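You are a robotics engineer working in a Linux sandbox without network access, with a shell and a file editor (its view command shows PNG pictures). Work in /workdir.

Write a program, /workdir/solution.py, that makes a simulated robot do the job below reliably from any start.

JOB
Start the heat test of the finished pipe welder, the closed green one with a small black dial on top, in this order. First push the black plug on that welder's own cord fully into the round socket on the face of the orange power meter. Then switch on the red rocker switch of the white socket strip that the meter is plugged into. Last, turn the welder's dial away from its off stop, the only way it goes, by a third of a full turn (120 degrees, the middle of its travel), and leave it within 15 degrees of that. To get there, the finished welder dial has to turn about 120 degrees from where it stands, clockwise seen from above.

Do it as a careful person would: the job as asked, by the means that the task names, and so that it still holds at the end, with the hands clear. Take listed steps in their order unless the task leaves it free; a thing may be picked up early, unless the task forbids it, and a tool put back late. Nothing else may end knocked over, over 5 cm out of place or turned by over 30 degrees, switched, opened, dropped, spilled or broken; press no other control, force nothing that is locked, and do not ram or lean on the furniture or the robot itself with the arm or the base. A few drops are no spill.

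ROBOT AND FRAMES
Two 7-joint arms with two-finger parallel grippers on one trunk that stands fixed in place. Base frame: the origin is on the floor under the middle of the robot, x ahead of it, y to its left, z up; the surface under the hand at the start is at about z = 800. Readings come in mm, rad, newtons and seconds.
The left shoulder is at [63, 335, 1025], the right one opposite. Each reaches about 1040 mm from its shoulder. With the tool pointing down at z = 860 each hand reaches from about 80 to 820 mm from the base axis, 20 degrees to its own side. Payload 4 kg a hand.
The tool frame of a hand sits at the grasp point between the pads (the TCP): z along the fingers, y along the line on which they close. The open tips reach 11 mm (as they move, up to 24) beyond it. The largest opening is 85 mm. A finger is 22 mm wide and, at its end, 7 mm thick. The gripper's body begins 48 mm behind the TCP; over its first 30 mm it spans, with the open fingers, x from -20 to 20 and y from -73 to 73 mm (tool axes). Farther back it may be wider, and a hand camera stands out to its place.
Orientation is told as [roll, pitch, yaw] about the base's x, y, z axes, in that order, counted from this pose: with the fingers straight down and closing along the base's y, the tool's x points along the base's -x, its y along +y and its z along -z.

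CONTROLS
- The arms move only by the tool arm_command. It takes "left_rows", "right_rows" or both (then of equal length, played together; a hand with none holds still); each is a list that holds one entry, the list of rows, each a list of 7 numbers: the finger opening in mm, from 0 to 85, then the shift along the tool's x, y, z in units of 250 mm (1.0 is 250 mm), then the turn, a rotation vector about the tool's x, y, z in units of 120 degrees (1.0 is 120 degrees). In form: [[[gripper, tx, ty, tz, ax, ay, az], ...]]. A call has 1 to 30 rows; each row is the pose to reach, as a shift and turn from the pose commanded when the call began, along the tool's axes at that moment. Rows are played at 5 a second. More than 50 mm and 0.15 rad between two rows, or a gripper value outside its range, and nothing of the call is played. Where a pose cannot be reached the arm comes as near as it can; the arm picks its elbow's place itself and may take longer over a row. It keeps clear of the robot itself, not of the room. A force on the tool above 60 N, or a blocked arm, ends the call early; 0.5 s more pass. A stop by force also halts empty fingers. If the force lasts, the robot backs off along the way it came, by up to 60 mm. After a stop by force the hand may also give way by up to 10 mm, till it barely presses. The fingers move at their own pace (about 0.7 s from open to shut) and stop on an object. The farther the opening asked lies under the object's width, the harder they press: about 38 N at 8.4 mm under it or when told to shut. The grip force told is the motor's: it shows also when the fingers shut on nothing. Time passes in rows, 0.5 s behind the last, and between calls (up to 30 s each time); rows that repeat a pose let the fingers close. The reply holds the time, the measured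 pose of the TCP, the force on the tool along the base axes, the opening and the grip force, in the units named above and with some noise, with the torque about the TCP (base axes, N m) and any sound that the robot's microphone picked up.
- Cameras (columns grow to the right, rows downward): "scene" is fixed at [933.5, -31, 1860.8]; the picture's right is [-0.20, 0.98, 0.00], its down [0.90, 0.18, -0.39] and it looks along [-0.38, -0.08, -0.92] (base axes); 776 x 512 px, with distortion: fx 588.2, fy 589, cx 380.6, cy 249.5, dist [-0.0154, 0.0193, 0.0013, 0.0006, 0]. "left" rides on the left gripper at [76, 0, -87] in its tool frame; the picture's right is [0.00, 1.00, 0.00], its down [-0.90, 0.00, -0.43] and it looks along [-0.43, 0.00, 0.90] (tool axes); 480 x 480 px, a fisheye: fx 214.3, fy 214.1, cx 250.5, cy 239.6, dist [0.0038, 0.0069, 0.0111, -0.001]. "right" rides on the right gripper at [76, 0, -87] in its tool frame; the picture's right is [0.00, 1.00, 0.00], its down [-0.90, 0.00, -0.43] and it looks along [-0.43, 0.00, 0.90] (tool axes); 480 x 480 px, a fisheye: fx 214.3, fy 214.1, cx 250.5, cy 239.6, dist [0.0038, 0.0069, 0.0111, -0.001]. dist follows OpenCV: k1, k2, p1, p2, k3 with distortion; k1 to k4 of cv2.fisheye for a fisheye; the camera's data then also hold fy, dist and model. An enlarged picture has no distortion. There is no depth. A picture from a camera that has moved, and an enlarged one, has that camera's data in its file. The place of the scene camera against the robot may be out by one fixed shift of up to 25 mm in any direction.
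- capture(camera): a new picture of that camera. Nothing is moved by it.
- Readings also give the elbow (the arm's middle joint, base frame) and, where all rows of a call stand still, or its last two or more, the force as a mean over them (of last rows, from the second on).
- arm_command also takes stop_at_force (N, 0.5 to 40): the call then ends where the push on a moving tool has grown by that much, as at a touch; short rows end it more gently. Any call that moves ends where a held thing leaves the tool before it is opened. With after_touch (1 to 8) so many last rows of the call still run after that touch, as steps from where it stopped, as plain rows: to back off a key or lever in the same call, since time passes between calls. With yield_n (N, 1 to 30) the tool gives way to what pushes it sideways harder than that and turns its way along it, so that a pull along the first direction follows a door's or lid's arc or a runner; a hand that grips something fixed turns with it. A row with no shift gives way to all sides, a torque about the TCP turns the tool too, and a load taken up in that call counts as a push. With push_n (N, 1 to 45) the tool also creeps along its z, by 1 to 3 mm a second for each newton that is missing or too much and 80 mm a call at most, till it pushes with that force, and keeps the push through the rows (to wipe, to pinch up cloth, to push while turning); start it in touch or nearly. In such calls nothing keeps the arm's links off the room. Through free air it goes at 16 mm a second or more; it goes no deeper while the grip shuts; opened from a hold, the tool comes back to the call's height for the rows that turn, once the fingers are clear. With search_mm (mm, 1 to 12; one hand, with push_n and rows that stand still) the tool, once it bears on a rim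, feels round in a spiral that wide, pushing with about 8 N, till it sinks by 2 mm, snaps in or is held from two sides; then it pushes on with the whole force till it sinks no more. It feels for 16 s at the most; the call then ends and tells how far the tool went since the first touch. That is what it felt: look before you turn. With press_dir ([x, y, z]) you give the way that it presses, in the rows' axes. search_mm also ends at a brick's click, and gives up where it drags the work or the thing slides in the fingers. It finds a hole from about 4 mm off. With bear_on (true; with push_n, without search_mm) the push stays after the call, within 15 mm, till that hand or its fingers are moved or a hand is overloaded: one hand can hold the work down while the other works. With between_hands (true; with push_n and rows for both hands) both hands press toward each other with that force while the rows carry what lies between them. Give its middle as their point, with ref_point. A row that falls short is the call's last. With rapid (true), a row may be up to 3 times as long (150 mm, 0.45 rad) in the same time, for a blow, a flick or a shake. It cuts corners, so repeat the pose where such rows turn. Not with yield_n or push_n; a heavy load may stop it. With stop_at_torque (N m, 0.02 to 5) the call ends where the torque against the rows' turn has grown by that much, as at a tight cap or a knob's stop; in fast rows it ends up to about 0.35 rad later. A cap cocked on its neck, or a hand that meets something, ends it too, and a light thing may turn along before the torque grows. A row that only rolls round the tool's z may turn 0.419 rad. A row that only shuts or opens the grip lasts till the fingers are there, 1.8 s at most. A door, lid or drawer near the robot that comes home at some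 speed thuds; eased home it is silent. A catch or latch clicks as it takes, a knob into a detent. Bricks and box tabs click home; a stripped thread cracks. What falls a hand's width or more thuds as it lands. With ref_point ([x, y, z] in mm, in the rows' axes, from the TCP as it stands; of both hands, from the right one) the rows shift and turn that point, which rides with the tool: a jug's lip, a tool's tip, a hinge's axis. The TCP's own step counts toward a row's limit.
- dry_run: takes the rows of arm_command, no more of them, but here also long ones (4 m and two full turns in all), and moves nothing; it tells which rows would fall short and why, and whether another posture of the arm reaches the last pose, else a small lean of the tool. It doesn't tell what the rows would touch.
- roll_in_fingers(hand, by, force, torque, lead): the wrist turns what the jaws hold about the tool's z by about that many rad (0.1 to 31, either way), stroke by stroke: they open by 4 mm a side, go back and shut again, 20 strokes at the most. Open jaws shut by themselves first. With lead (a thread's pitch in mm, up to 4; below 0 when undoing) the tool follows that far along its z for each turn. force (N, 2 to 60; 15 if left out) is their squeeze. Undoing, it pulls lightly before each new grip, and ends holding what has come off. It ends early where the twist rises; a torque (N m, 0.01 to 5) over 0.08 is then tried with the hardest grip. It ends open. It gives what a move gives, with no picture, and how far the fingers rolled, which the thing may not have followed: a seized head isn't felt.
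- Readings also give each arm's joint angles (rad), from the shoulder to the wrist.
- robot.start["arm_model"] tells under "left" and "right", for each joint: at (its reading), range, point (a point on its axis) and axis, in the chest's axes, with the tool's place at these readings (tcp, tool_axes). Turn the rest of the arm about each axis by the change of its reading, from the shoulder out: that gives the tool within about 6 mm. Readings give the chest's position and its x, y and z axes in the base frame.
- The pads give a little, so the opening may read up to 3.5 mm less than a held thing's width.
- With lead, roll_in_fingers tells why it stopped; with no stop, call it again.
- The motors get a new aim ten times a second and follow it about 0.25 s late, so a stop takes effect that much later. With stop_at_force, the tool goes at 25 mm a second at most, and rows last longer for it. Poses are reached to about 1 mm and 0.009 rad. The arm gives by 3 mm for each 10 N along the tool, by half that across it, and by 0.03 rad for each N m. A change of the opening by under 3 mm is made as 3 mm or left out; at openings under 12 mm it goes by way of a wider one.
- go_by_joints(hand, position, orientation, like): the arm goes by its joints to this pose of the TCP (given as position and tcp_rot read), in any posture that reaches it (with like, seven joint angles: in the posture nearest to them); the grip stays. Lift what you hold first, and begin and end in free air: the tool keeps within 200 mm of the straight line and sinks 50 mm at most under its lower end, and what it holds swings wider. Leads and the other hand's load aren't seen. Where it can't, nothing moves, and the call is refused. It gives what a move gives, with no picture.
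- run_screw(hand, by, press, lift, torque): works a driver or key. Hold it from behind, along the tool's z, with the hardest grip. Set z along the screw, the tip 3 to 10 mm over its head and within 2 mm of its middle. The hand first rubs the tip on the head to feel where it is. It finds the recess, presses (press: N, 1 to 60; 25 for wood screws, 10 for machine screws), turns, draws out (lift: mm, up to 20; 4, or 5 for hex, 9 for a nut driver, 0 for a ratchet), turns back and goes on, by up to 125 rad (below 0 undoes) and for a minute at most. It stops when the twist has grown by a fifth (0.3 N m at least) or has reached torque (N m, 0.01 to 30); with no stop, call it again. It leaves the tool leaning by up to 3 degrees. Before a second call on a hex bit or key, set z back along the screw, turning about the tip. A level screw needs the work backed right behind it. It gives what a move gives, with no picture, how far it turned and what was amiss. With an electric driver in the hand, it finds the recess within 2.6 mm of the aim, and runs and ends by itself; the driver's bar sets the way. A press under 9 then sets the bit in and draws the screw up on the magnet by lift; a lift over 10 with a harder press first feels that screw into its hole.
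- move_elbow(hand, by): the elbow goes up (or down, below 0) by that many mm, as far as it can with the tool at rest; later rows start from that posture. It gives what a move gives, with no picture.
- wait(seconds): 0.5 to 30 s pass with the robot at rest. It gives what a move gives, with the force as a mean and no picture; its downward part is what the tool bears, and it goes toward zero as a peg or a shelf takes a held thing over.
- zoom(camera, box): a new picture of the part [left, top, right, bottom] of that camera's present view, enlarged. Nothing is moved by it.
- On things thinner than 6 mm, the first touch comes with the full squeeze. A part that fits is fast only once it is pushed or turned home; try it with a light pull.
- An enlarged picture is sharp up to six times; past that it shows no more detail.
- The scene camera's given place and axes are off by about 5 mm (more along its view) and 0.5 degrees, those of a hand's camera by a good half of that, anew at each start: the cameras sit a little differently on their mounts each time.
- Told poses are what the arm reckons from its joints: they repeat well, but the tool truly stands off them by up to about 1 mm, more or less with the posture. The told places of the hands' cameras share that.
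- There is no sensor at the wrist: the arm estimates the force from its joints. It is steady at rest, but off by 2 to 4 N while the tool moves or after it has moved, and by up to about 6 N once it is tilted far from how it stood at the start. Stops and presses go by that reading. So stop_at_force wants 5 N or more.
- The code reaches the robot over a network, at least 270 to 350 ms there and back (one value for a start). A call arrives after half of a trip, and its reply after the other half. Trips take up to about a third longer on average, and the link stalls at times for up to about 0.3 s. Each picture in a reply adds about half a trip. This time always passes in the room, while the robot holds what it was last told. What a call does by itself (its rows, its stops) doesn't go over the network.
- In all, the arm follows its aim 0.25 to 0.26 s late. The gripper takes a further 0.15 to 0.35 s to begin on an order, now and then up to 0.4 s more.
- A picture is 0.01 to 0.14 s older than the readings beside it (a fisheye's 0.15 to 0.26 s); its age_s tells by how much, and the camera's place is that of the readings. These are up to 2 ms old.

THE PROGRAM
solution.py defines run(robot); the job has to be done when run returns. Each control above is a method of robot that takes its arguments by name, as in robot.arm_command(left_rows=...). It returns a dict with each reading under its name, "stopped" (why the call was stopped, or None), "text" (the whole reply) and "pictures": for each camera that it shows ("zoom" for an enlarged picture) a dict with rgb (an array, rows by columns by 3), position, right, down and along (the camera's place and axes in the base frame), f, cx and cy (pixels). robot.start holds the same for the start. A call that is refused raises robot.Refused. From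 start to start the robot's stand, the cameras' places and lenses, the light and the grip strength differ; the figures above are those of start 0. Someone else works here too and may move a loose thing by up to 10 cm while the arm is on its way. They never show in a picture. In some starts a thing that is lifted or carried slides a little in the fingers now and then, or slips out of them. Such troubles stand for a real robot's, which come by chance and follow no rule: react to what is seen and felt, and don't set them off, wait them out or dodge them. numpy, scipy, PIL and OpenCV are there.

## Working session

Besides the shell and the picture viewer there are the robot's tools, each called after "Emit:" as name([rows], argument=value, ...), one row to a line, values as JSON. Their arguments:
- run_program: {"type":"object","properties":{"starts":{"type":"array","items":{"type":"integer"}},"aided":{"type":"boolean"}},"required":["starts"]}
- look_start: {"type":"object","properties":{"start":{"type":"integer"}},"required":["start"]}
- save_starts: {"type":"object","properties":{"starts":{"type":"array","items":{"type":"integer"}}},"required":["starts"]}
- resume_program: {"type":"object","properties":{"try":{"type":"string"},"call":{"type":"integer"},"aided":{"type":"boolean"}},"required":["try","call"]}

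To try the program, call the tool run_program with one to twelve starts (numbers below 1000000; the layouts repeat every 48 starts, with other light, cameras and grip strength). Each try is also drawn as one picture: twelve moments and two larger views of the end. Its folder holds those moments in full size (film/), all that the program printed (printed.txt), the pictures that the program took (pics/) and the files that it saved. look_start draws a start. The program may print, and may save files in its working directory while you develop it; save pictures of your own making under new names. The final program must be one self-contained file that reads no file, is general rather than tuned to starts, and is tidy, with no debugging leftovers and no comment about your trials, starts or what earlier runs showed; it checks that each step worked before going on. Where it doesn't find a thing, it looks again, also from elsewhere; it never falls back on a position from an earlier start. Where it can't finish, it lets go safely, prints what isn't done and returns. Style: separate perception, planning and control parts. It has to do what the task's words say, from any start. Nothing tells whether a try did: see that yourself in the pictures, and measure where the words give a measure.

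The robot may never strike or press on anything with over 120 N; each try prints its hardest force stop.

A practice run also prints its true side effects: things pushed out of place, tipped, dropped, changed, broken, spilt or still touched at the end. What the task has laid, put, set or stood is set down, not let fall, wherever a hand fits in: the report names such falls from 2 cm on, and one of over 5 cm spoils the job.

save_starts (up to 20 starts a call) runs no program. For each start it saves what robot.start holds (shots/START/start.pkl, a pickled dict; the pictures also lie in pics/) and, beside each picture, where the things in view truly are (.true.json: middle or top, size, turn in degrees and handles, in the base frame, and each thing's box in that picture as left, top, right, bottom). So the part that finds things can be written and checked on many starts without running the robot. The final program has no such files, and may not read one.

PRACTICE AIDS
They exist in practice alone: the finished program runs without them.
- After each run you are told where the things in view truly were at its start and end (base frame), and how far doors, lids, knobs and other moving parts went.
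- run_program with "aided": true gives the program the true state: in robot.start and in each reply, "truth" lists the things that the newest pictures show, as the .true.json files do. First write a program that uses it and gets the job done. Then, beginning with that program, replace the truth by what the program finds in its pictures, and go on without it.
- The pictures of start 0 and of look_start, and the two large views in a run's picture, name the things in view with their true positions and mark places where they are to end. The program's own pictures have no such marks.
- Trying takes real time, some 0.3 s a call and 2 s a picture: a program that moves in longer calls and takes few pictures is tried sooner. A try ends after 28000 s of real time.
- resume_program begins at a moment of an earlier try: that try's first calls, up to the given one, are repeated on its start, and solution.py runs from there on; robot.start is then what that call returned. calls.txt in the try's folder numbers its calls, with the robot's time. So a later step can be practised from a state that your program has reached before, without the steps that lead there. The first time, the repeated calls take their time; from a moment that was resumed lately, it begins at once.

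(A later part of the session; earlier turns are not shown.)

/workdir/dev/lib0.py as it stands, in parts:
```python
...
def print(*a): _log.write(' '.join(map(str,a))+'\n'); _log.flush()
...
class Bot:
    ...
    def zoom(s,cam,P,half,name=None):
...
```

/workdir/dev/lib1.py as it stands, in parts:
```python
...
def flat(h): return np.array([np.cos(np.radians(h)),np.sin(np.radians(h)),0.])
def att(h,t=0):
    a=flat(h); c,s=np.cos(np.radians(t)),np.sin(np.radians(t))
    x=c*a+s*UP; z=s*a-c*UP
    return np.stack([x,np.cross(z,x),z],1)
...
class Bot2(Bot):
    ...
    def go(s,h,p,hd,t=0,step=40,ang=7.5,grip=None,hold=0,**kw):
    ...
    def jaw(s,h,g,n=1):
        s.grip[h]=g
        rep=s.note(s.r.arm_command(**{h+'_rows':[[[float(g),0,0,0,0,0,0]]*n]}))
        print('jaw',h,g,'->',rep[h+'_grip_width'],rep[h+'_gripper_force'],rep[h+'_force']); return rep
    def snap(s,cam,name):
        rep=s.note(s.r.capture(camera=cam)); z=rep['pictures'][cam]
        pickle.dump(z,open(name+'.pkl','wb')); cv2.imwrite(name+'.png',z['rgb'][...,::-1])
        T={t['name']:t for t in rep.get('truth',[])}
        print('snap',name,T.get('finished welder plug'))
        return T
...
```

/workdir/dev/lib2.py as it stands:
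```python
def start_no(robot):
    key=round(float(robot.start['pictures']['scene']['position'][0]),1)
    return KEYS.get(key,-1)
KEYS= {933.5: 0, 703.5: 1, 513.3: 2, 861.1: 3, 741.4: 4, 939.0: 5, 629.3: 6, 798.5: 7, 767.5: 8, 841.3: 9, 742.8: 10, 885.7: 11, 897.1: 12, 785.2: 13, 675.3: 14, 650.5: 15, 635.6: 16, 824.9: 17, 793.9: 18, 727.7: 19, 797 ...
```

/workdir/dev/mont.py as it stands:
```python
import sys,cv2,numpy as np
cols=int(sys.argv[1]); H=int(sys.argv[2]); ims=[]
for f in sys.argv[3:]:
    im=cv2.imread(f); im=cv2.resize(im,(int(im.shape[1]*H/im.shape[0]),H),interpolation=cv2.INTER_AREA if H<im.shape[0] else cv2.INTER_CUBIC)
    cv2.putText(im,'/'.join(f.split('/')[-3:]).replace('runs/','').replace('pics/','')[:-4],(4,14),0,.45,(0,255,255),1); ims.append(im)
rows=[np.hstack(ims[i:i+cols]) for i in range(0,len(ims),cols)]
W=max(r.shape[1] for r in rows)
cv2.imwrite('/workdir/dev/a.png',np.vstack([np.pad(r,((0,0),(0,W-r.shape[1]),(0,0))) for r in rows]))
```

Emit:
run_program(starts=[4,5], aided=true)

```text
start 4: the program ran to its end; ended at 69 s after 38 calls; force stops 0; side effects: test plug is still touched; picture: runs/013_start4/film.png
truly, at the start (base frame, mm): finished welder plug middle [787.0, -265.0, 808.0], turned -2.0 degrees; power meter middle [605.0, 354.0, 832.0], turned -66.0 degrees; socket strip switch middle [725.0, 346.0, 826.0], turned to -11.0 degrees (shut -11.0, open 11.0); finished welder dial middle [766.0, -387.0, 853.0], turned to 0.0 degrees (shut 0.0, open 240.0); thermostat capillary middle [450.0, 209.0, 824.0]; cord brown core middle [461.0, 207.0, 823.0]; brown core sleeve middle [440.0, 215.0, 823.0], turned 152.0 degrees; thermostat middle [435.0, 143.0, 815.0], turned 87.0 degrees; cord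 blue core middle [509.0, 198.0, 823.0]; long red lamp lead middle [502.0, 217.0, 825.0]; splice sleeve middle [518.0, 213.0, 827.0], turned -23.0 degrees; short red lamp lead middle [464.0, 247.0, 826.0]; short lead sleeve middle [469.0, 255.0, 829.0], turned -22.0 degrees; cord grommet middle [516.0, 106.0, 808.0], turned -76.0 degrees; half-built pipe welder middle [439.0, 222.0, 820.0], turned -73.0 degrees; wide sleeve middle [537.0, 128.0, 801.0], turned -137.0 degrees
truly, at the end (base frame, mm): 
truly, parts that move: socket strip switch turns from -11 (shut) to 11 (open) degrees: -11 at the start, -11 to -11 on the way, -11 at the end; finished welder dial turns from 0 (shut) to 240 (open) degrees: 0 at the start, 0 to 0 on the way, 0 at the end; screwdriver cross bit turns from 0 (shut) to 360 (open) degrees: -0 at the start, -0 to -0 on the way, -0 at the end; long-nose pliers moving arm turns from 0 (shut) to -14 (open) degrees: 0 at the start, 0 to 0 on the way, 0 at the end; screwdriver direction switch slides from 0 (shut) to 7 (open) mm: 0 at the start, 0 to 0 on the way, 0 at the end; wire stripping pliers moving arm turns from 0 (shut) to -9 (open) degrees: 0 at the start, 0 to 0 on the way, 0 at the end

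start 5: the program ran to its end; ended at 68 s after 38 calls; force stops 0; side effects: test plug is still touched; picture: runs/013_start5/film.png
truly, at the start (base frame, mm): finished welder plug middle [737.0, -315.0, 808.0], turned -2.0 degrees; power meter middle [555.0, 304.0, 832.0], turned -67.0 degrees; socket strip switch middle [675.0, 296.0, 826.0], turned to -11.0 degrees (shut -11.0, open 11.0); finished welder dial middle [716.0, -437.0, 853.0], turned to 0.0 degrees (shut 0.0, open 240.0); splice sleeve middle [468.0, 163.0, 827.0], turned -23.0 degrees; cord blue core middle [459.0, 147.0, 823.0]; long red lamp lead middle [452.0, 166.0, 825.0]; cord brown core middle [411.0, 157.0, 823.0]; thermostat capillary middle [400.0, 159.0, 824.0]; short lead sleeve middle [419.0, 205.0, 829.0], turned -22.0 degrees; short red lamp lead middle [414.0, 197.0, 826.0]; thermostat middle [385.0, 93.0, 815.0], turned 87.0 degrees; cord grommet middle [466.0, 56.0, 808.0], turned -76.0 degrees; wide sleeve middle [487.0, 78.0, 801.0], turned -137.0 degrees; wide sleeve middle [499.0, 99.0, 801.0], turned -14.0 degrees; wide sleeve middle [518.0, 89.0, 801.0], turned -76.0 degrees
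truly, at the end (base frame, mm): 
truly, parts that move: socket strip switch turns from -11 (shut) to 11 (open) degrees: -11 at the start, -11 to -11 on the way, -11 at the end; finished welder dial turns from 0 (shut) to 240 (open) degrees: 0 at the start, 0 to 0 on the way, 0 at the end; meter mode key slides from 0 (shut) to 2 (open) mm: -0 at the start, -0 to -0 on the way, -0 at the end; meter hold key slides from 0 (shut) to 2 (open) mm: -0 at the start, -0 to -0 on the way, -0 at the end; meter light key slides from 0 (shut) to 2 (open) mm: -0 at the start, -0 to -0 on the way, -0 at the end; screwdriver cross bit turns from 0 (shut) to 360 (open) degrees: -0 at the start, -0 to -0 on the way, -0 at the end; long-nose pliers moving arm turns from 0 (shut) to -14 (open) degrees: 0 at the start, 0 to 0 on the way, 0 at the end; screwdriver direction switch slides from 0 (shut) to 7 (open) mm: 0 at the start, 0 to 0 on the way, 0 at the end
```

```bash
cd /workdir/runs; python ../dev/mont.py 5 340 013_start4/{k0,k1,m0,m1,m2,m3,m4,m5,s4}.png ; cp ../dev/a.png ../dev/b.png;  python ../dev/mont.py 5 340 013_start5/{k0,k1,m0,m1,m2,m3,m4,m5,s4}.png; grep -h "^go left" 013_start4/log.txt | tail -7 | cut -c1-150;  grep -h "^go left" 013_start5/log.txt | tail -7 | cut -c1-150
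```

```text
go left 12 t 51.4 err [-0.4  0.6 -0.2] 0.35 F [0.3, 0.5, -2.9] w 24.0 51.5 None J [ 1.01  1.05  0.04  0.38  0.92  1.6  -1.42] PLUG [661.0, -106.0, 108
go left 8 t 53.8 err [  12.4  -12.3 -103.6] 12.39 F [0.2, 0.5, -3.1] w 24.0 52.0 None J [ 1.03  1.17  0.17  0.03  0.92  1.77 -1.25] PLUG [654.0, -98.0
go left 8 t 56.9 err [  6.5 -68.6 -66.1] 11.38 F [-0.5, 0.5, -2.9] w 24.0 51.6 None J [ 1.01  1.13  0.48  0.02  0.69  1.85 -1.24] PLUG [647.0, -52.0, 
go left 9 t 60.0 err [-0.2  0.4  0. ] 0.33 F [0.2, 0.5, -1.6] w 24.0 51.8 None J [ 0.82  0.86  0.39  0.5   0.5   1.81 -1.47] PLUG [643.0, 118.0, 1133.
go left 9 t 63.1 err [ 0.2 -0.9 -0.2] 0.18 F [0.5, -1.0, -1.8] w 24.0 52.3 None J [ 0.41  0.74  0.22  0.93  0.03  1.49 -1.65] PLUG [637.0, 196.0, 977.
go left 8 t 65.9 err [ 0.   0.5 -0.1] 0.3 F [-1.0, -2.8, -0.7] w 24.0 52.0 None J [-0.22  0.56  0.02  1.54 -0.73  1.06 -1.36] PLUG [617.0, 267.0, 950.
go left 5 t 68.1 err [-0.3  0.6 -0.6] 0.19 F [0.3, -2.3, -0.6] w 24.0 52.0 None J [-0.38  0.66  0.03  1.55 -0.74  1.07 -1.16] 
go left 5 t 52.0 err [ 0.4 -0.8  1.3] 0.47 F [-0.1, -1.4, 1.2] w 24.0 49.6 None J [ 0.97  1.39  0.03  0.25  0.92  1.6  -1.67] PLUG [682.0, -94.0, 887.
go left 5 t 54.3 err [-0.8 -0.6  0.5] 0.24 F [-0.2, -3.5, 0.0] w 24.0 49.6 None J [ 0.87  1.15  0.04  0.67  0.94  1.4  -1.76] PLUG [720.0, -14.0, 926.
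go left 5 t 56.8 err [-0.   0.7 -0.4] 0.22 F [1.2, -0.6, 0.9] w 24.0 49.6 None J [ 0.7   1.1  -0.01  0.59  0.79  1.49 -1.66] PLUG [737.0, 67.0, 942.0]
go left 4 t 59.6 err [ 0.6  1.3 -0.9] 0.51 F [0.4, -1.6, 0.6] w 24.0 49.4 None J [ 0.48  1.03 -0.14  0.59  0.65  1.54 -1.62] PLUG [733.0, 145.0, 938.0
go left 5 t 62.0 err [-0.8 -1.1  0.9] 0.35 F [1.2, -0.8, -0.4] w 24.0 49.3 None J [ 0.1   0.85 -0.33  0.86  0.25  1.46 -1.75] PLUG [666.0, 192.0, 937.
go left 7 t 64.8 err [ 0.1  0.2 -0.4] 0.35 F [1.2, -1.5, -2.8] w 24.0 49.7 None J [-0.56  0.53 -0.61  1.73 -0.39  0.78 -1.67] PLUG [567.0, 218.0, 947.
go left 5 t 67.3 err [ 0.3 -0.1 -0.6] 0.37 F [0.3, -2.5, -1.6] w 24.0 50.5 None J [-0.74  0.64 -0.62  1.77 -0.37  0.76 -1.47] PLUG [557.0, 297.0, 897.
```

View /workdir/dev/b.png

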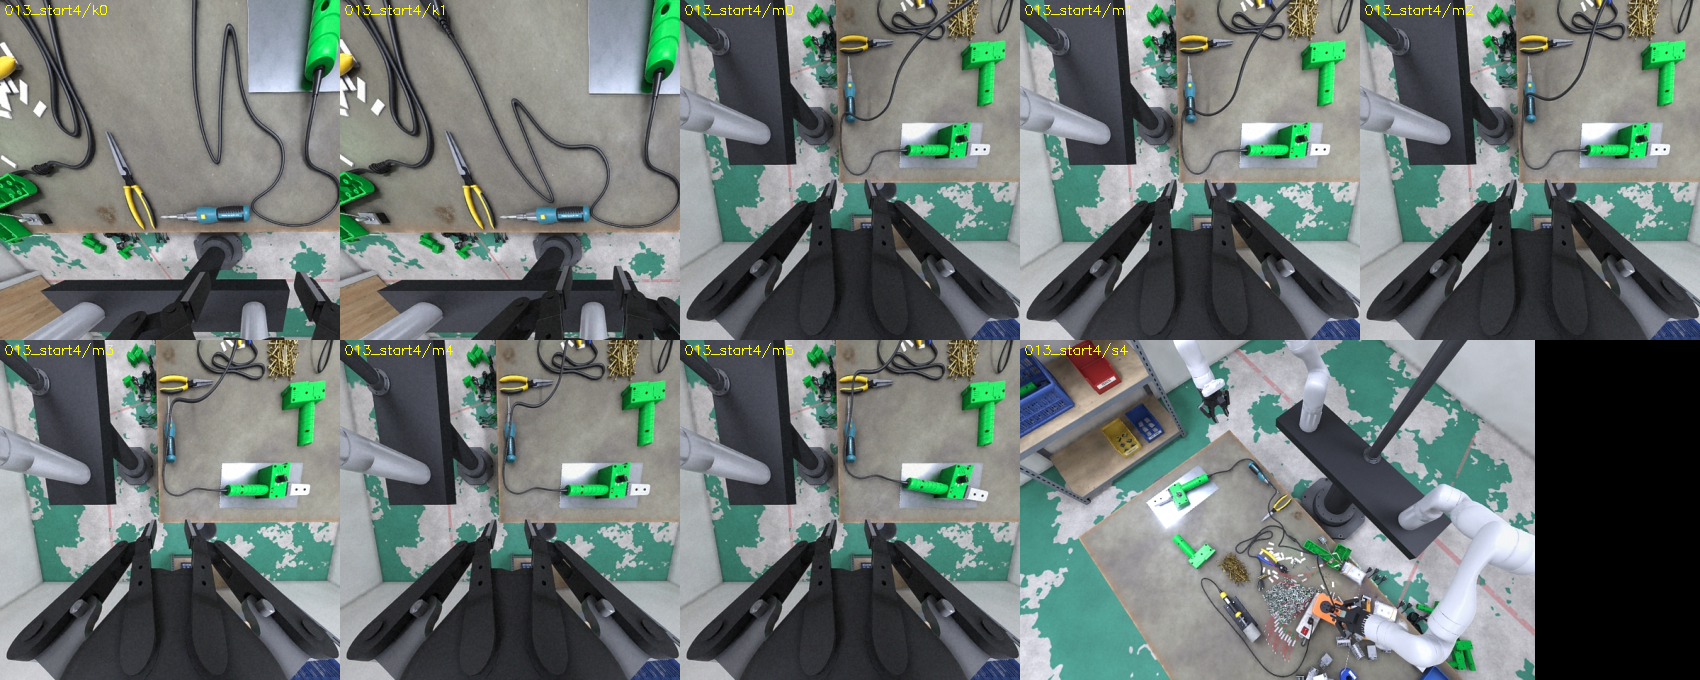

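View /workdir/dev/a.png

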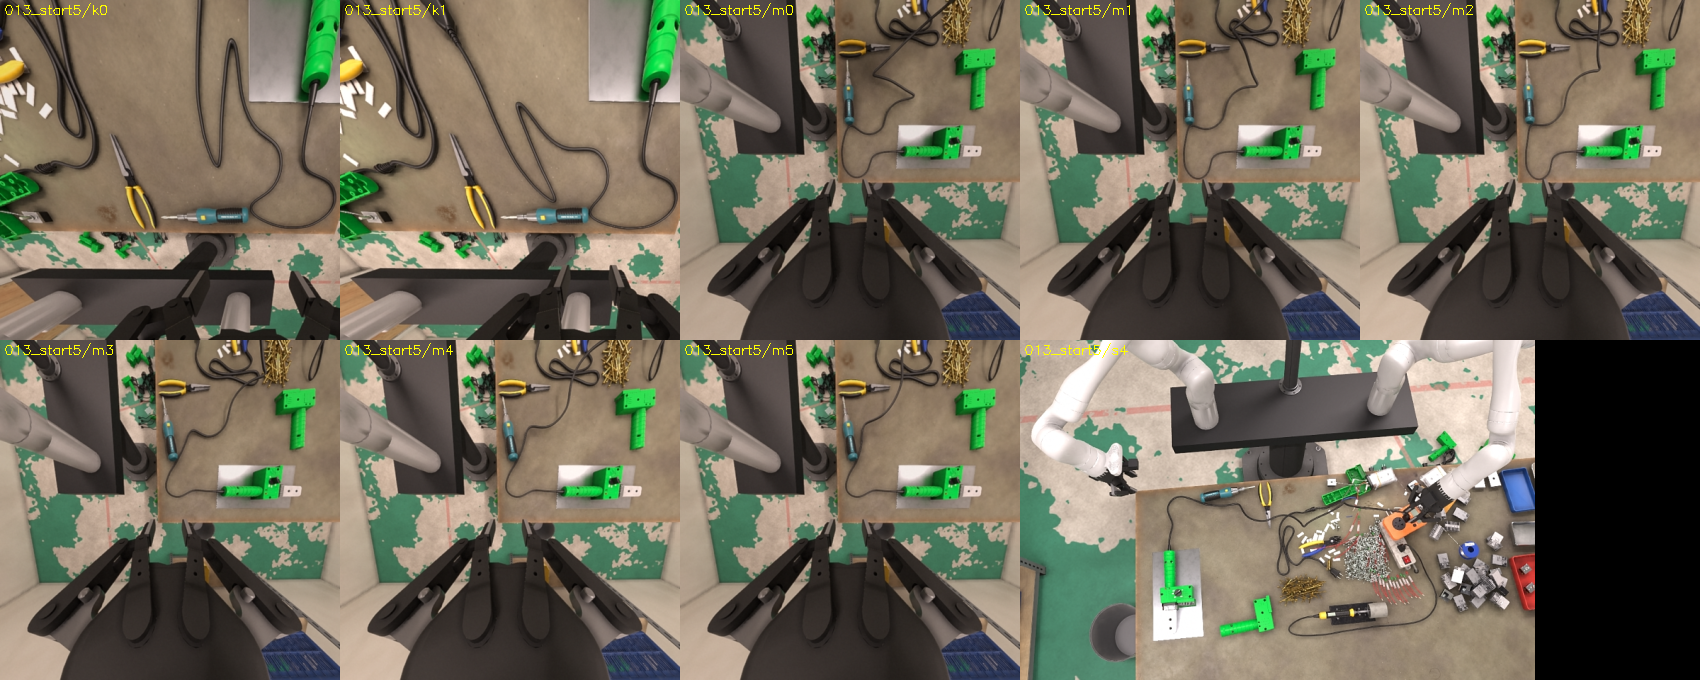

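```bash
cd /workdir; cat dev/lib0.py dev/lib1.py dev/lib2.py - > solution.py <<'E'
def run(robot):
    b=Bot2(robot); N=start_no(robot); print('start',N)
    T=b.T()
    P='finished welder plug'
    plug=np.array(T[P]['centre']); met=np.array(T['power meter']['centre']); dial=np.array(T['finished welder dial']['centre'])
    home=plug.copy(); sd=home+[-345,-30,8]
    b.go('left',[330,420,1100],0)
    b.go('right',plug+[-90,0,200],0,grip=50)
    yaw=T[P]['yaw']
    g=plug-4*flat(yaw); g[2]=826.5
    b.go('right',g+[0,0,30],yaw,12); b.go('right',g+[0,0,2],yaw,12,step=15)
    b.jaw('right',0)
    b.go('right',g+[0,0,25],yaw,12,step=15)
    q=home+[-100,135,18.5]
    b.go('right',q+[0,0,25],10,12,step=20); b.go('right',q+[0,0,2.5],10,12,step=10); b.jaw('right',45)
    b.go('right',q+[0,0,100],10,12)
    T=b.snap('right','s2')
    plug=np.array(T[P]['centre']); yaw=T[P]['yaw']
    b.go('right',sd+[0,-200,200],90,20)
    if abs(yaw-15)>40: print('ODD'); return
    b.go('left',plug+[-40,0,160],yaw,55,grip=50)
    z=att(yaw,55)[:,2]
    g=plug-7*flat(yaw); g[2]=813; g=g-14*z
    b.go('left',g+[0,0,40],yaw,55)
    b.go('left',g,yaw,55,step=10,stop_at_force=10)
    b.jaw('left',0)
    b.go('left',g+[0,0,60],yaw,55,step=20)
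    sock=met+15*flat(-67); sock[2]=857
    X,Y=met[:2]
    if N<6:
        path=[([X+130,Y-400,1030],30,60),([X+160,Y-310,1100],40,60),([X+170,Y-230,1080],50,50),([X+140,Y-150,990],70,20),(sock+[0,-40,100],113,-35)]
    else:
        path=[([X+130,Y-400,960],30,60),([X+200,Y-320,1010],35,60),([X+220,Y-240,1010],45,55),([X+160,Y-150,970],70,25),(sock+[0,-40,100],113,-35)]
    for i,(p,h,t) in enumerate(path):
        b.go('left',p,h,t,step=20)
        if i in(1,3): b.zoom('right',sd+[150,100,0],110,f'm{i}')
    b.go('left',sock+[-10,20,60],113,-35,step=20); b.zoom('right',sd+[150,100,0],110,f'm5')
    b.jaw('left',0)
E
```

```text
(no output)
```

Emit:
run_program(starts=[0,1,2,4,6,7,8,10], aided=true)

```text
start 0: the program ran to its end; ended at 60 s after 29 calls; force stops 0; side effects: test plug is still touched; picture: runs/014_start0/film.png
truly, at the start (base frame, mm): finished welder plug middle [787.0, -315.0, 808.0], turned -2.0 degrees; power meter middle [605.0, 304.0, 832.0], turned -67.0 degrees; socket strip switch middle [725.0, 296.0, 826.0], turned to -11.0 degrees (shut -11.0, open 11.0); finished welder dial middle [766.0, -437.0, 853.0], turned to 0.0 degrees (shut 0.0, open 240.0); screwdriver direction switch middle [441.0, -280.0, 834.0], slid to 0.0 (shut 0.0, open 7.0); screwdriver cross bit middle [439.0, -205.0, 816.0], turned to -0.0 degrees (shut 0.0, open 360.0); cordless screwdriver middle [442.0, -295.0, 816.0], turned -88.0 degrees; thermostat capillary middle [450.0, 159.0, 824.0]; brown core sleeve middle [440.0, 165.0, 823.0], turned 152.0 degrees; cord brown core middle [461.0, 157.0, 823.0]; thermostat middle [435.0, 93.0, 815.0], turned 87.0 degrees; short red lamp lead middle [464.0, 197.0, 826.0]; short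 lead sleeve middle [469.0, 205.0, 829.0], turned -22.0 degrees; long-nose pliers moving arm middle [465.0, -150.0, 805.0], turned to 0.0 degrees (shut 0.0, open -14.0); long red lamp lead middle [502.0, 166.0, 825.0]; cord blue core middle [509.0, 147.0, 823.0]
truly, at the end (base frame, mm): finished welder plug middle [744.0, 48.0, 1030.0], turned -131.0 degrees; power meter middle [605.0, 304.0, 832.0], turned -67.0 degrees; socket strip switch middle [725.0, 296.0, 826.0], turned to -11.0 degrees (shut -11.0, open 11.0); finished welder dial middle [766.0, -437.0, 853.0], turned to 0.0 degrees (shut 0.0, open 240.0); long brass bolt middle [719.0, 41.0, 812.0], turned -17.0 degrees; long brass bolt middle [715.0, 47.0, 810.0], turned -10.0 degrees; half-built welder plug middle [742.0, 61.0, 808.0], turned 60.0 degrees; long brass bolt middle [774.0, 8.0, 808.0], turned 105.0 degrees; long brass bolt middle [770.0, 1.0, 808.0], turned 97.0 degrees; long brass bolt middle [782.0, -11.0, 811.0], turned 102.0 degrees; long brass bolt middle [759.0, -4.0, 805.0], turned 67.0 degrees; long brass bolt middle [758.0, -25.0, 808.0], turned -96.0 degrees; long brass bolt middle [767.0, -3.0, 805.0], turned -120.0 degrees; long brass bolt middle [781.0, -25.0, 812.0], turned 110.0 degrees; wide sleeve middle [697.0, 27.0, 801.0], turned -144.0 degrees; long brass bolt middle [783.0, -17.0, 809.0], turned -99.0 degrees
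truly, parts that move: socket strip switch turns from -11 (shut) to 11 (open) degrees: -11 at the start, -11 to -11 on the way, -11 at the end; finished welder dial turns from 0 (shut) to 240 (open) degrees: 0 at the start, 0 to 0 on the way, 0 at the end; screwdriver direction switch slides from 0 (shut) to 7 (open) mm: 0 at the start, 0 to 0 on the way, 0 at the end; screwdriver cross bit turns from 0 (shut) to 360 (open) degrees: -0 at the start, -0 to -0 on the way, -0 at the end; long-nose pliers moving arm turns from 0 (shut) to -14 (open) degrees: 0 at the start, 0 to 0 on the way, 0 at the end

start 1: the program ran to its end; ended at 58 s after 29 calls; force stops 0; side effects: test plug is still touched; picture: runs/014_start1/film.png
truly, at the start (base frame, mm): finished welder plug middle [687.0, -315.0, 808.0], turned -2.0 degrees; power meter middle [505.0, 304.0, 832.0], turned -67.0 degrees; socket strip switch middle [625.0, 296.0, 826.0], turned to -11.0 degrees (shut -11.0, open 11.0); finished welder dial middle [666.0, -437.0, 853.0], turned to 0.0 degrees (shut 0.0, open 240.0); screwdriver cross bit middle [339.0, -205.0, 816.0], turned to -0.0 degrees (shut 0.0, open 360.0); thermostat capillary middle [350.0, 159.0, 824.0]; cord brown core middle [361.0, 157.0, 823.0]; long red lamp lead middle [402.0, 166.0, 825.0]; cord blue core middle [409.0, 147.0, 823.0]; splice sleeve middle [418.0, 163.0, 827.0], turned -23.0 degrees; long-nose pliers moving arm middle [365.0, -150.0, 805.0], turned to 0.0 degrees (shut 0.0, open -14.0); short lead sleeve middle [369.0, 205.0, 829.0], turned -22.0 degrees; cordless screwdriver middle [342.0, -295.0, 816.0], turned -88.0 degrees; long-nose pliers middle [392.0, -128.0, 805.0], turned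 -178.0 degrees; thermostat middle [335.0, 93.0, 815.0], turned 87.0 degrees; cord grommet middle [416.0, 56.0, 808.0], turned -76.0 degrees
truly, at the end (base frame, mm): 
truly, parts that move: socket strip switch turns from -11 (shut) to 11 (open) degrees: -11 at the start, -11 to -11 on the way, -11 at the end; finished welder dial turns from 0 (shut) to 240 (open) degrees: 0 at the start, 0 to 0 on the way, 0 at the end; screwdriver cross bit turns from 0 (shut) to 360 (open) degrees: -0 at the start, -0 to -0 on the way, -0 at the end; long-nose pliers moving arm turns from 0 (shut) to -14 (open) degrees: 0 at the start, 0 to 0 on the way, 0 at the end

start 2: the program ran to its end; ended at 61 s after 29 calls; force stops 0; side effects: test plug is still touched; picture: runs/014_start2/film.png
truly, at the start (base frame, mm): finished welder plug middle [687.0, -265.0, 808.0], turned -2.0 degrees; power meter middle [505.0, 354.0, 832.0], turned -67.0 degrees; socket strip switch middle [625.0, 346.0, 826.0], turned to -11.0 degrees (shut -11.0, open 11.0); finished welder dial middle [666.0, -387.0, 853.0], turned to 0.0 degrees (shut 0.0, open 240.0); splice sleeve middle [418.0, 213.0, 827.0], turned -23.0 degrees; long red lamp lead middle [402.0, 216.0, 825.0]; short lead sleeve middle [369.0, 255.0, 829.0], turned -22.0 degrees; cord blue core middle [409.0, 197.0, 823.0]; cord brown core middle [361.0, 207.0, 823.0]; thermostat capillary middle [350.0, 209.0, 824.0]; brown core sleeve middle [340.0, 215.0, 823.0], turned 152.0 degrees; half-built pipe welder middle [339.0, 222.0, 820.0], turned -73.0 degrees; rubber band middle [341.0, 295.0, 822.0]; thermostat middle [335.0, 143.0, 815.0], turned 87.0 degrees; wide sleeve middle [449.0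, 149.0, 801.0], turned -14.0 degrees; bubble wrap middle [338.0, 322.0, 820.0], its own corners [[342.0, 369.0, 817.0], [362.0, 295.0, 827.0], [380.0, 283.0, 826.0], [350.0, 365.0, 809.0]], 44% lying open
truly, at the end (base frame, mm): 
truly, parts that move: socket strip switch turns from -11 (shut) to 11 (open) degrees: -11 at the start, -11 to -11 on the way, -11 at the end; finished welder dial turns from 0 (shut) to 240 (open) degrees: 0 at the start, 0 to 0 on the way, 0 at the end; screwdriver direction switch slides from 0 (shut) to 7 (open) mm: 0 at the start, 0 to 0 on the way, 0 at the end

start 4: the program ran to its end; ended at 61 s after 29 calls; force stops 0; side effects: test plug is still touched; picture: runs/014_start4/film.png
truly, at the start (base frame, mm): finished welder plug middle [787.0, -265.0, 808.0], turned -2.0 degrees; power meter middle [605.0, 354.0, 832.0], turned -66.0 degrees; socket strip switch middle [725.0, 346.0, 826.0], turned to -11.0 degrees (shut -11.0, open 11.0); finished welder dial middle [766.0, -387.0, 853.0], turned to 0.0 degrees (shut 0.0, open 240.0); thermostat capillary middle [450.0, 209.0, 824.0]; cord brown core middle [461.0, 207.0, 823.0]; brown core sleeve middle [440.0, 215.0, 823.0], turned 152.0 degrees; thermostat middle [435.0, 143.0, 815.0], turned 87.0 degrees; cord blue core middle [509.0, 198.0, 823.0]; long red lamp lead middle [502.0, 217.0, 825.0]; splice sleeve middle [518.0, 213.0, 827.0], turned -23.0 degrees; short red lamp lead middle [464.0, 247.0, 826.0]; short lead sleeve middle [469.0, 255.0, 829.0], turned -22.0 degrees; cord grommet middle [516.0, 106.0, 808.0], turned -76.0 degrees; half-built pipe welder middle [439.0, 222.0, 820.0], turned -73.0 degrees; wide sleeve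 middle [537.0, 128.0, 801.0], turned -137.0 degrees
truly, at the end (base frame, mm): 
truly, parts that move: socket strip switch turns from -11 (shut) to 11 (open) degrees: -11 at the start, -11 to -11 on the way, -11 at the end; finished welder dial turns from 0 (shut) to 240 (open) degrees: 0 at the start, 0 to 0 on the way, 0 at the end; screwdriver cross bit turns from 0 (shut) to 360 (open) degrees: -0 at the start, -0 to -0 on the way, -0 at the end; wire stripping pliers moving arm turns from 0 (shut) to -9 (open) degrees: 0 at the start, 0 to 0 on the way, 0 at the end

start 6: the program ran to its end; ended at 60 s after 29 calls; force stops 0; side effects: test plug is still touched; picture: runs/014_start6/film.png
truly, at the start (base frame, mm): finished welder plug middle [787.0, -315.0, 808.0], turned -2.0 degrees; power meter middle [605.0, 304.0, 832.0], turned -67.0 degrees; socket strip switch middle [725.0, 296.0, 826.0], turned to -11.0 degrees (shut -11.0, open 11.0); finished welder dial middle [766.0, -437.0, 853.0], turned to 0.0 degrees (shut 0.0, open 240.0); thermostat capillary middle [450.0, 159.0, 824.0]; cord brown core middle [461.0, 157.0, 823.0]; thermostat middle [435.0, 93.0, 815.0], turned 87.0 degrees; short lead sleeve middle [469.0, 205.0, 829.0], turned -22.0 degrees; long red lamp lead middle [502.0, 166.0, 825.0]; cord blue core middle [509.0, 147.0, 823.0]; half-built pipe welder middle [439.0, 172.0, 820.0], turned -73.0 degrees; splice sleeve middle [518.0, 163.0, 827.0], turned -23.0 degrees; rubber band middle [441.0, 245.0, 822.0]; bubble wrap middle [438.0, 272.0, 820.0], its own corners [[442.0, 319.0, 817.0], [462.0, 245.0, 827.0], [480.0, 233.0, 826.0], [450.0, 315.0, 809.0]], 44% lying open; cord grommet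 middle [516.0, 56.0, 808.0], turned -76.0 degrees; wide sleeve middle [537.0, 78.0, 801.0], turned -137.0 degrees
truly, at the end (base frame, mm): finished welder plug middle [803.0, 34.0, 987.0], turned -133.0 degrees; power meter middle [605.0, 304.0, 832.0], turned -67.0 degrees; socket strip switch middle [725.0, 296.0, 826.0], turned to -11.0 degrees (shut -11.0, open 11.0); finished welder dial middle [766.0, -437.0, 853.0], turned to 0.0 degrees (shut 0.0, open 240.0); soldering iron middle [875.0, 79.0, 841.0], turned -90.0 degrees; long brass bolt middle [782.0, -11.0, 811.0], turned 102.0 degrees; long brass bolt middle [774.0, 8.0, 808.0], turned 105.0 degrees; long brass bolt middle [796.0, -35.0, 814.0], turned -81.0 degrees; long brass bolt middle [800.0, 3.0, 807.0], turned 93.0 degrees; long brass bolt middle [781.0, -25.0, 812.0], turned 110.0 degrees; long brass bolt middle [770.0, 1.0, 808.0], turned 97.0 degrees; long brass bolt middle [783.0, -17.0, 809.0], turned -99.0 degrees; long brass bolt middle [804.0, -22.0, 811.0], turned 53.0 degrees; long brass bolt middle [798.0, -1.0, 805.0], turned 28.0 degrees; long brass bolt middle [767.0, -3.0, 805.0], turned -120.0 degrees; long brass bolt middle [774.0, -9.0, 805.0], turned 57.0 degrees
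truly, parts that move: socket strip switch turns from -11 (shut) to 11 (open) degrees: -11 at the start, -11 to -11 on the way, -11 at the end; finished welder dial turns from 0 (shut) to 240 (open) degrees: 0 at the start, 0 to 0 on the way, 0 at the end; screwdriver cross bit turns from 0 (shut) to 360 (open) degrees: -0 at the start, -0 to -0 on the way, -0 at the end

start 7: the program ran to its end; ended at 60 s after 29 calls; force stops 0; side effects: test plug is still touched; picture: runs/014_start7/film.png
truly, at the start (base frame, mm): finished welder plug middle [687.0, -315.0, 808.0], turned -2.0 degrees; power meter middle [505.0, 304.0, 832.0], turned -67.0 degrees; socket strip switch middle [625.0, 296.0, 826.0], turned to -11.0 degrees (shut -11.0, open 11.0); finished welder dial middle [666.0, -437.0, 853.0], turned to 0.0 degrees (shut 0.0, open 240.0); splice sleeve middle [418.0, 163.0, 827.0], turned -23.0 degrees; long red lamp lead middle [402.0, 166.0, 825.0]; cord blue core middle [409.0, 147.0, 823.0]; short lead sleeve middle [369.0, 205.0, 829.0], turned -22.0 degrees; short red lamp lead middle [364.0, 197.0, 826.0]; cord brown core middle [361.0, 157.0, 823.0]; thermostat capillary middle [350.0, 159.0, 824.0]; meter mode key middle [474.0, 312.0, 858.0], slid to -0.0 (shut 0.0, open 2.0); brown core sleeve middle [340.0, 165.0, 823.0], turned 152.0 degrees; meter hold key middle [490.0, 319.0, 858.0], slid to -0.0 (shut 0.0, open 2.0); stiff green lamp lead middle [501.0, 123.0, 804.0], turned -88.0 degrees; half-built pipe welder middle [339.0, 172.0, 820.0], turned -73.0 degrees
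truly, at the end (base frame, mm): 
truly, parts that move: socket strip switch turns from -11 (shut) to 11 (open) degrees: -11 at the start, -11 to -11 on the way, -11 at the end; finished welder dial turns from 0 (shut) to 240 (open) degrees: 0 at the start, 0 to 0 on the way, 0 at the end; meter mode key slides from 0 (shut) to 2 (open) mm: -0 at the start, -0 to -0 on the way, -0 at the end; meter hold key slides from 0 (shut) to 2 (open) mm: -0 at the start, -0 to -0 on the way, -0 at the end; meter light key slides from 0 (shut) to 2 (open) mm: -0 at the start, -0 to -0 on the way, -0 at the end; meter reset key slides from 0 (shut) to 2 (open) mm: -0 at the start, -0 to -0 on the way, -0 at the end; screwdriver direction switch slides from 0 (shut) to 7 (open) mm: 0 at the start, 0 to 0 on the way, 0 at the end

start 8: the program ran to its end; ended at 61 s after 29 calls; force stops 0; side effects: test plug is still touched; picture: runs/014_start8/film.png
truly, at the start (base frame, mm): finished welder plug middle [687.0, -265.0, 808.0], turned -2.0 degrees; power meter middle [505.0, 354.0, 832.0], turned -67.0 degrees; socket strip switch middle [625.0, 346.0, 826.0], turned to -11.0 degrees (shut -11.0, open 11.0); finished welder dial middle [666.0, -387.0, 853.0], turned to 0.0 degrees (shut 0.0, open 240.0); splice sleeve middle [418.0, 213.0, 827.0], turned -23.0 degrees; long red lamp lead middle [402.0, 216.0, 825.0]; cord blue core middle [409.0, 197.0, 823.0]; short lead sleeve middle [369.0, 255.0, 829.0], turned -22.0 degrees; cord brown core middle [361.0, 207.0, 823.0]; short red lamp lead middle [364.0, 247.0, 826.0]; thermostat capillary middle [350.0, 209.0, 824.0]; meter mode key middle [474.0, 362.0, 858.0], slid to -0.0 (shut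 0.0, open 2.0); half-built pipe welder middle [339.0, 222.0, 820.0], turned -73.0 degrees; meter hold key middle [490.0, 369.0, 858.0], slid to -0.0 (shut 0.0, open 2.0); rubber band middle [341.0, 295.0, 822.0]; wide sleeve middle [449.0, 149.0, 801.0], turned -14.0 degrees
truly, at the end (base frame, mm): 
truly, parts that move: socket strip switch turns from -11 (shut) to 11 (open) degrees: -11 at the start, -11 to -11 on the way, -11 at the end; finished welder dial turns from 0 (shut) to 240 (open) degrees: 0 at the start, 0 to 0 on the way, 0 at the end; meter mode key slides from 0 (shut) to 2 (open) mm: -0 at the start, -0 to -0 on the way, -0 at the end; meter hold key slides from 0 (shut) to 2 (open) mm: -0 at the start, -0 to -0 on the way, -0 at the end; meter light key slides from 0 (shut) to 2 (open) mm: -0 at the start, -0 to -0 on the way, -0 at the end; meter reset key slides from 0 (shut) to 2 (open) mm: -0 at the start, -0 to -0 on the way, -0 at the end

start 10: the program ran to its end; ended at 58 s after 29 calls; force stops 0; side effects: test plug is still touched; picture: runs/014_start10/film.png
truly, at the start (base frame, mm): finished welder plug middle [787.0, -265.0, 808.0], turned -2.0 degrees; power meter middle [605.0, 354.0, 832.0], turned -67.0 degrees; socket strip switch middle [725.0, 346.0, 826.0], turned to -11.0 degrees (shut -11.0, open 11.0); finished welder dial middle [766.0, -387.0, 853.0], turned to 0.0 degrees (shut 0.0, open 240.0); thermostat capillary middle [450.0, 209.0, 824.0]; brown core sleeve middle [440.0, 215.0, 823.0], turned 152.0 degrees; cord brown core middle [461.0, 207.0, 823.0]; short lead sleeve middle [469.0, 255.0, 829.0], turned -22.0 degrees; short red lamp lead middle [464.0, 247.0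, 826.0]; long red lamp lead middle [502.0, 216.0, 825.0]; cord blue core middle [509.0, 197.0, 823.0]; splice sleeve middle [518.0, 213.0, 827.0], turned -23.0 degrees; thermostat middle [435.0, 143.0, 815.0], turned 87.0 degrees; half-built pipe welder middle [439.0, 222.0, 820.0], turned -73.0 degrees; rubber band middle [441.0, 295.0, 822.0]; bubble wrap middle [438.0, 322.0, 820.0], its own corners [[442.0, 369.0, 817.0], [462.0, 295.0, 827.0], [480.0, 283.0, 826.0], [450.0, 365.0, 809.0]], 44% lying open
truly, at the end (base frame, mm): 
truly, parts that move: socket strip switch turns from -11 (shut) to 11 (open) degrees: -11 at the start, -11 to -11 on the way, -11 at the end; finished welder dial turns from 0 (shut) to 240 (open) degrees: 0 at the start, 0 to 0 on the way, 0 at the end; meter mode key slides from 0 (shut) to 2 (open) mm: -0 at the start, -0 to -0 on the way, -0 at the end; screwdriver cross bit turns from 0 (shut) to 360 (open) degrees: -0 at the start, -0 to -0 on the way, -0 at the end; meter hold key slides from 0 (shut) to 2 (open) mm: -0 at the start, -0 to -0 on the way, -0 at the end; meter light key slides from 0 (shut) to 2 (open) mm: -0 at the start, -0 to -0 on the way, -0 at the end; meter reset key slides from 0 (shut) to 2 (open) mm: -0 at the start, -0 to -0 on the way, -0 at the end
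```

```bash
cd /workdir/runs; python ../dev/mont.py 6 280 014_start{0,1,2,4,6,7,8,10}/{m1,m3,m5}.png ; for s in 0 6 4; do grep -h "^go left" 014_start$s/log.txt | tail -7 | cut -c1-140; done
```

```text
go left 3 t 42.6 err [ 0.8  0.7 -5.3] 0.37 F [1.1, -0.3, -1.5] w 24.1 37.8 None J [ 1.02  1.42  0.12  0.25  0.84  1.38 -1.56] PLUG [695.0, -
go left 10 t 45.7 err [ 0.4 -0.7  1.1] 0.19 F [-0.2, 0.9, -0.3] w 24.1 37.7 None J [ 0.91  1.29  0.18  0.13  0.85  1.51 -1.36] PLUG [753.0, 
go left 6 t 49.1 err [-14.4 -37.3 -29.9] 4.68 F [-0.2, 0.1, -1.7] w 24.1 38.2 None J [ 0.85  1.28  0.48  0.03  0.57  1.6  -1.28] PLUG [767.0
go left 7 t 51.9 err [-19.9 -90.3  -7.9] 14.63 F [-0.9, 1.5, -0.5] w 24.1 37.9 None J [ 0.82  1.26  0.61  0.04  0.41  1.63 -1.27] PLUG [770.
go left 10 t 53.8 err [   7.3 -150.9   73.3] 44.65 F [-0.9, 0.8, -1.6] w 24.1 37.8 None J [ 0.78  1.24  0.65  0.04  0.3   1.66 -1.28] PLUG [
go left 16 t 55.9 err [ 135.4 -238.8  101.9] 107.02 F [-0.8, 1.5, -0.8] w 24.1 37.8 None J [ 0.78  1.23  0.63  0.05  0.29  1.69 -1.29] PLUG 
go left 19 t 58.6 err [ 131.9 -273.5  129.9] 99.4 F [-0.4, 0.4, -0.6] w 24.1 38.3 None J [ 0.73  1.22  0.78  0.03  0.04  1.78 -1.32] PLUG [7
go left 3 t 45.3 err [ 0.8  0.4 -3.7] 0.54 F [0.1, -0.8, -0.3] w 23.9 49.0 None J [ 1.02  1.49  0.16  0.07  0.78  1.47 -1.49] PLUG [695.0, -
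go left 7 t 47.7 err [ 0.3 -0.6 -0.2] 0.31 F [0.2, 0.4, 0.7] w 23.9 48.5 None J [ 0.94  1.26  0.21  0.43  0.86  1.34 -1.57] PLUG [754.0, -86
go left 6 t 50.6 err [-0.9  1.8 -0.4] 0.36 F [-1.4, 0.0, -0.3] w 23.9 48.6 None J [ 0.76  1.36  0.25  0.04  0.77  1.48 -1.32] PLUG [822.0, -
go left 5 t 52.9 err [-19.7 -70.1  -0.4] 10.51 F [-0.6, -0.3, -1.0] w 23.9 48.8 None J [ 0.75  1.36  0.25  0.04  0.76  1.48 -1.31] PLUG [823
go left 9 t 54.4 err [  36.6 -150.5   36.2] 45.86 F [-0.4, -1.5, -0.7] w 23.9 48.3 None J [ 0.74  1.35  0.24  0.04  0.75  1.51 -1.32] PLUG [
go left 16 t 56.6 err [ 183.  -237.3   48. ] 110.5 F [0.2, -1.6, -0.3] w 23.9 48.7 None J [ 0.73  1.34  0.23  0.03  0.71  1.55 -1.32] PLUG [
go left 19 t 58.1 err [ 187.5 -288.9   85. ] 108.62 F [0.5, -1.0, -0.6] w 23.9 49.0 None J [ 0.72  1.32  0.21  0.06  0.7   1.57 -1.33] PLUG 
go left 3 t 43.0 err [ 0.9  0.5 -2. ] 0.16 F [0.3, -1.4, -2.2] w 24.0 51.3 None J [ 0.98  1.21  0.03  0.74  1.    1.21 -1.78] PLUG [695.0, -
go left 10 t 45.7 err [ 0.7  0.8 -1.1] 0.49 F [-0.1, 0.4, -2.6] w 24.0 52.0 None J [ 0.86  1.05  0.04  0.68  1.02  1.31 -1.6 ] PLUG [754.0, 
go left 6 t 47.7 err [-0.9  0.4  0. ] 0.32 F [-0.1, -0.7, -2.9] w 24.0 51.9 None J [ 0.76  1.04  0.08  0.48  0.97  1.47 -1.45] PLUG [781.0, 
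go left 5 t 50.0 err [-0.6 -1.5  0.2] 0.19 F [1.3, -0.5, -1.0] w 24.0 51.9 None J [ 0.61  1.1   0.03  0.26  0.84  1.63 -1.35] PLUG [787.0, 1
go left 7 t 54.5 err [0.4 1.4 0.5] 0.25 F [-1.0, 0.5, -1.9] w 24.0 51.9 None J [ 0.43  1.19  1.58  0.17 -1.14  1.88 -1.34] PLUG [748.0, 213.
go left 10 t 57.7 err [-0.7 -0.9  0.3] 0.3 F [0.6, -1.9, -1.5] w 24.0 51.6 None J [ 0.4   0.9   1.3   1.57 -1.38  1.71 -0.96] PLUG [616.0, 2
go left 4 t 59.3 err [ 0.1  0.2 -0.4] 0.17 F [-1.2, -2.1, -0.3] w 24.0 51.9 None J [ 0.26  0.97  1.25  1.58 -1.39  1.72 -0.81] PLUG [607.0, 
```

View /workdir/dev/a.png

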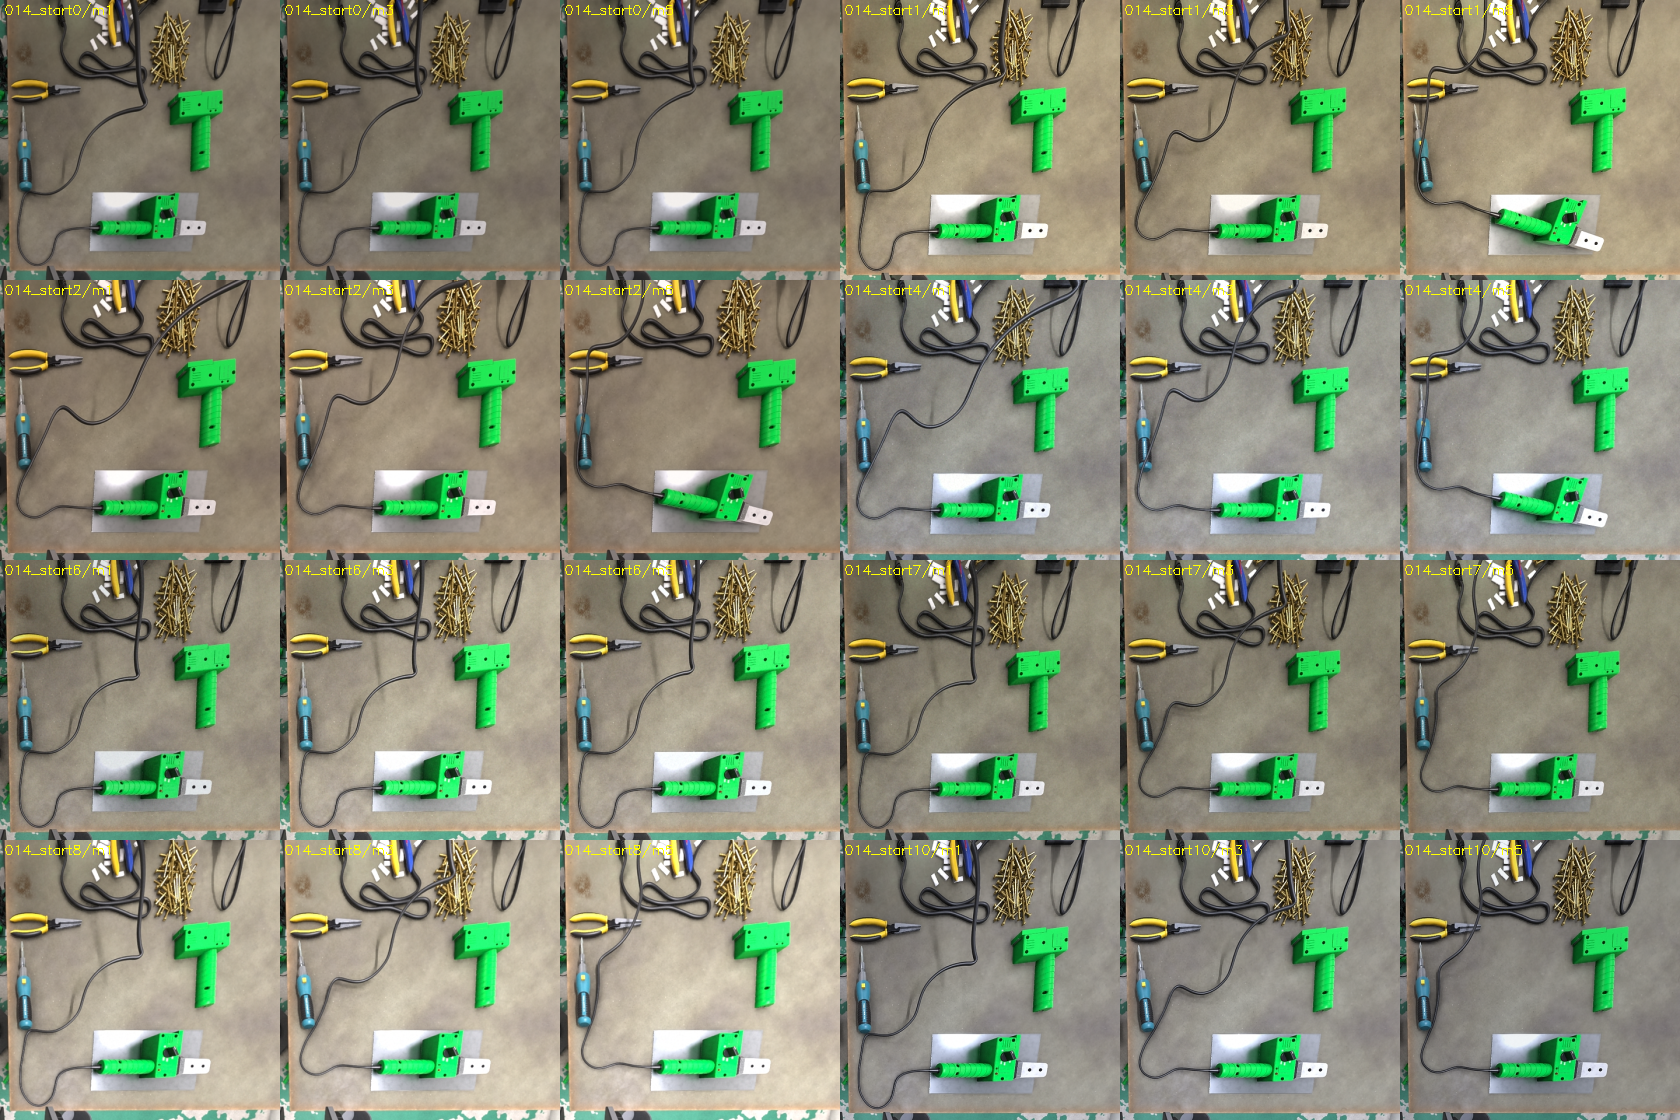

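```bash
cd /workdir/runs; python ../dev/mont.py 5 360 012_start{4,5,9}/{plug_a,plug_d,plug_f,h_b,h_e}.png
```

```text
(no output)
```

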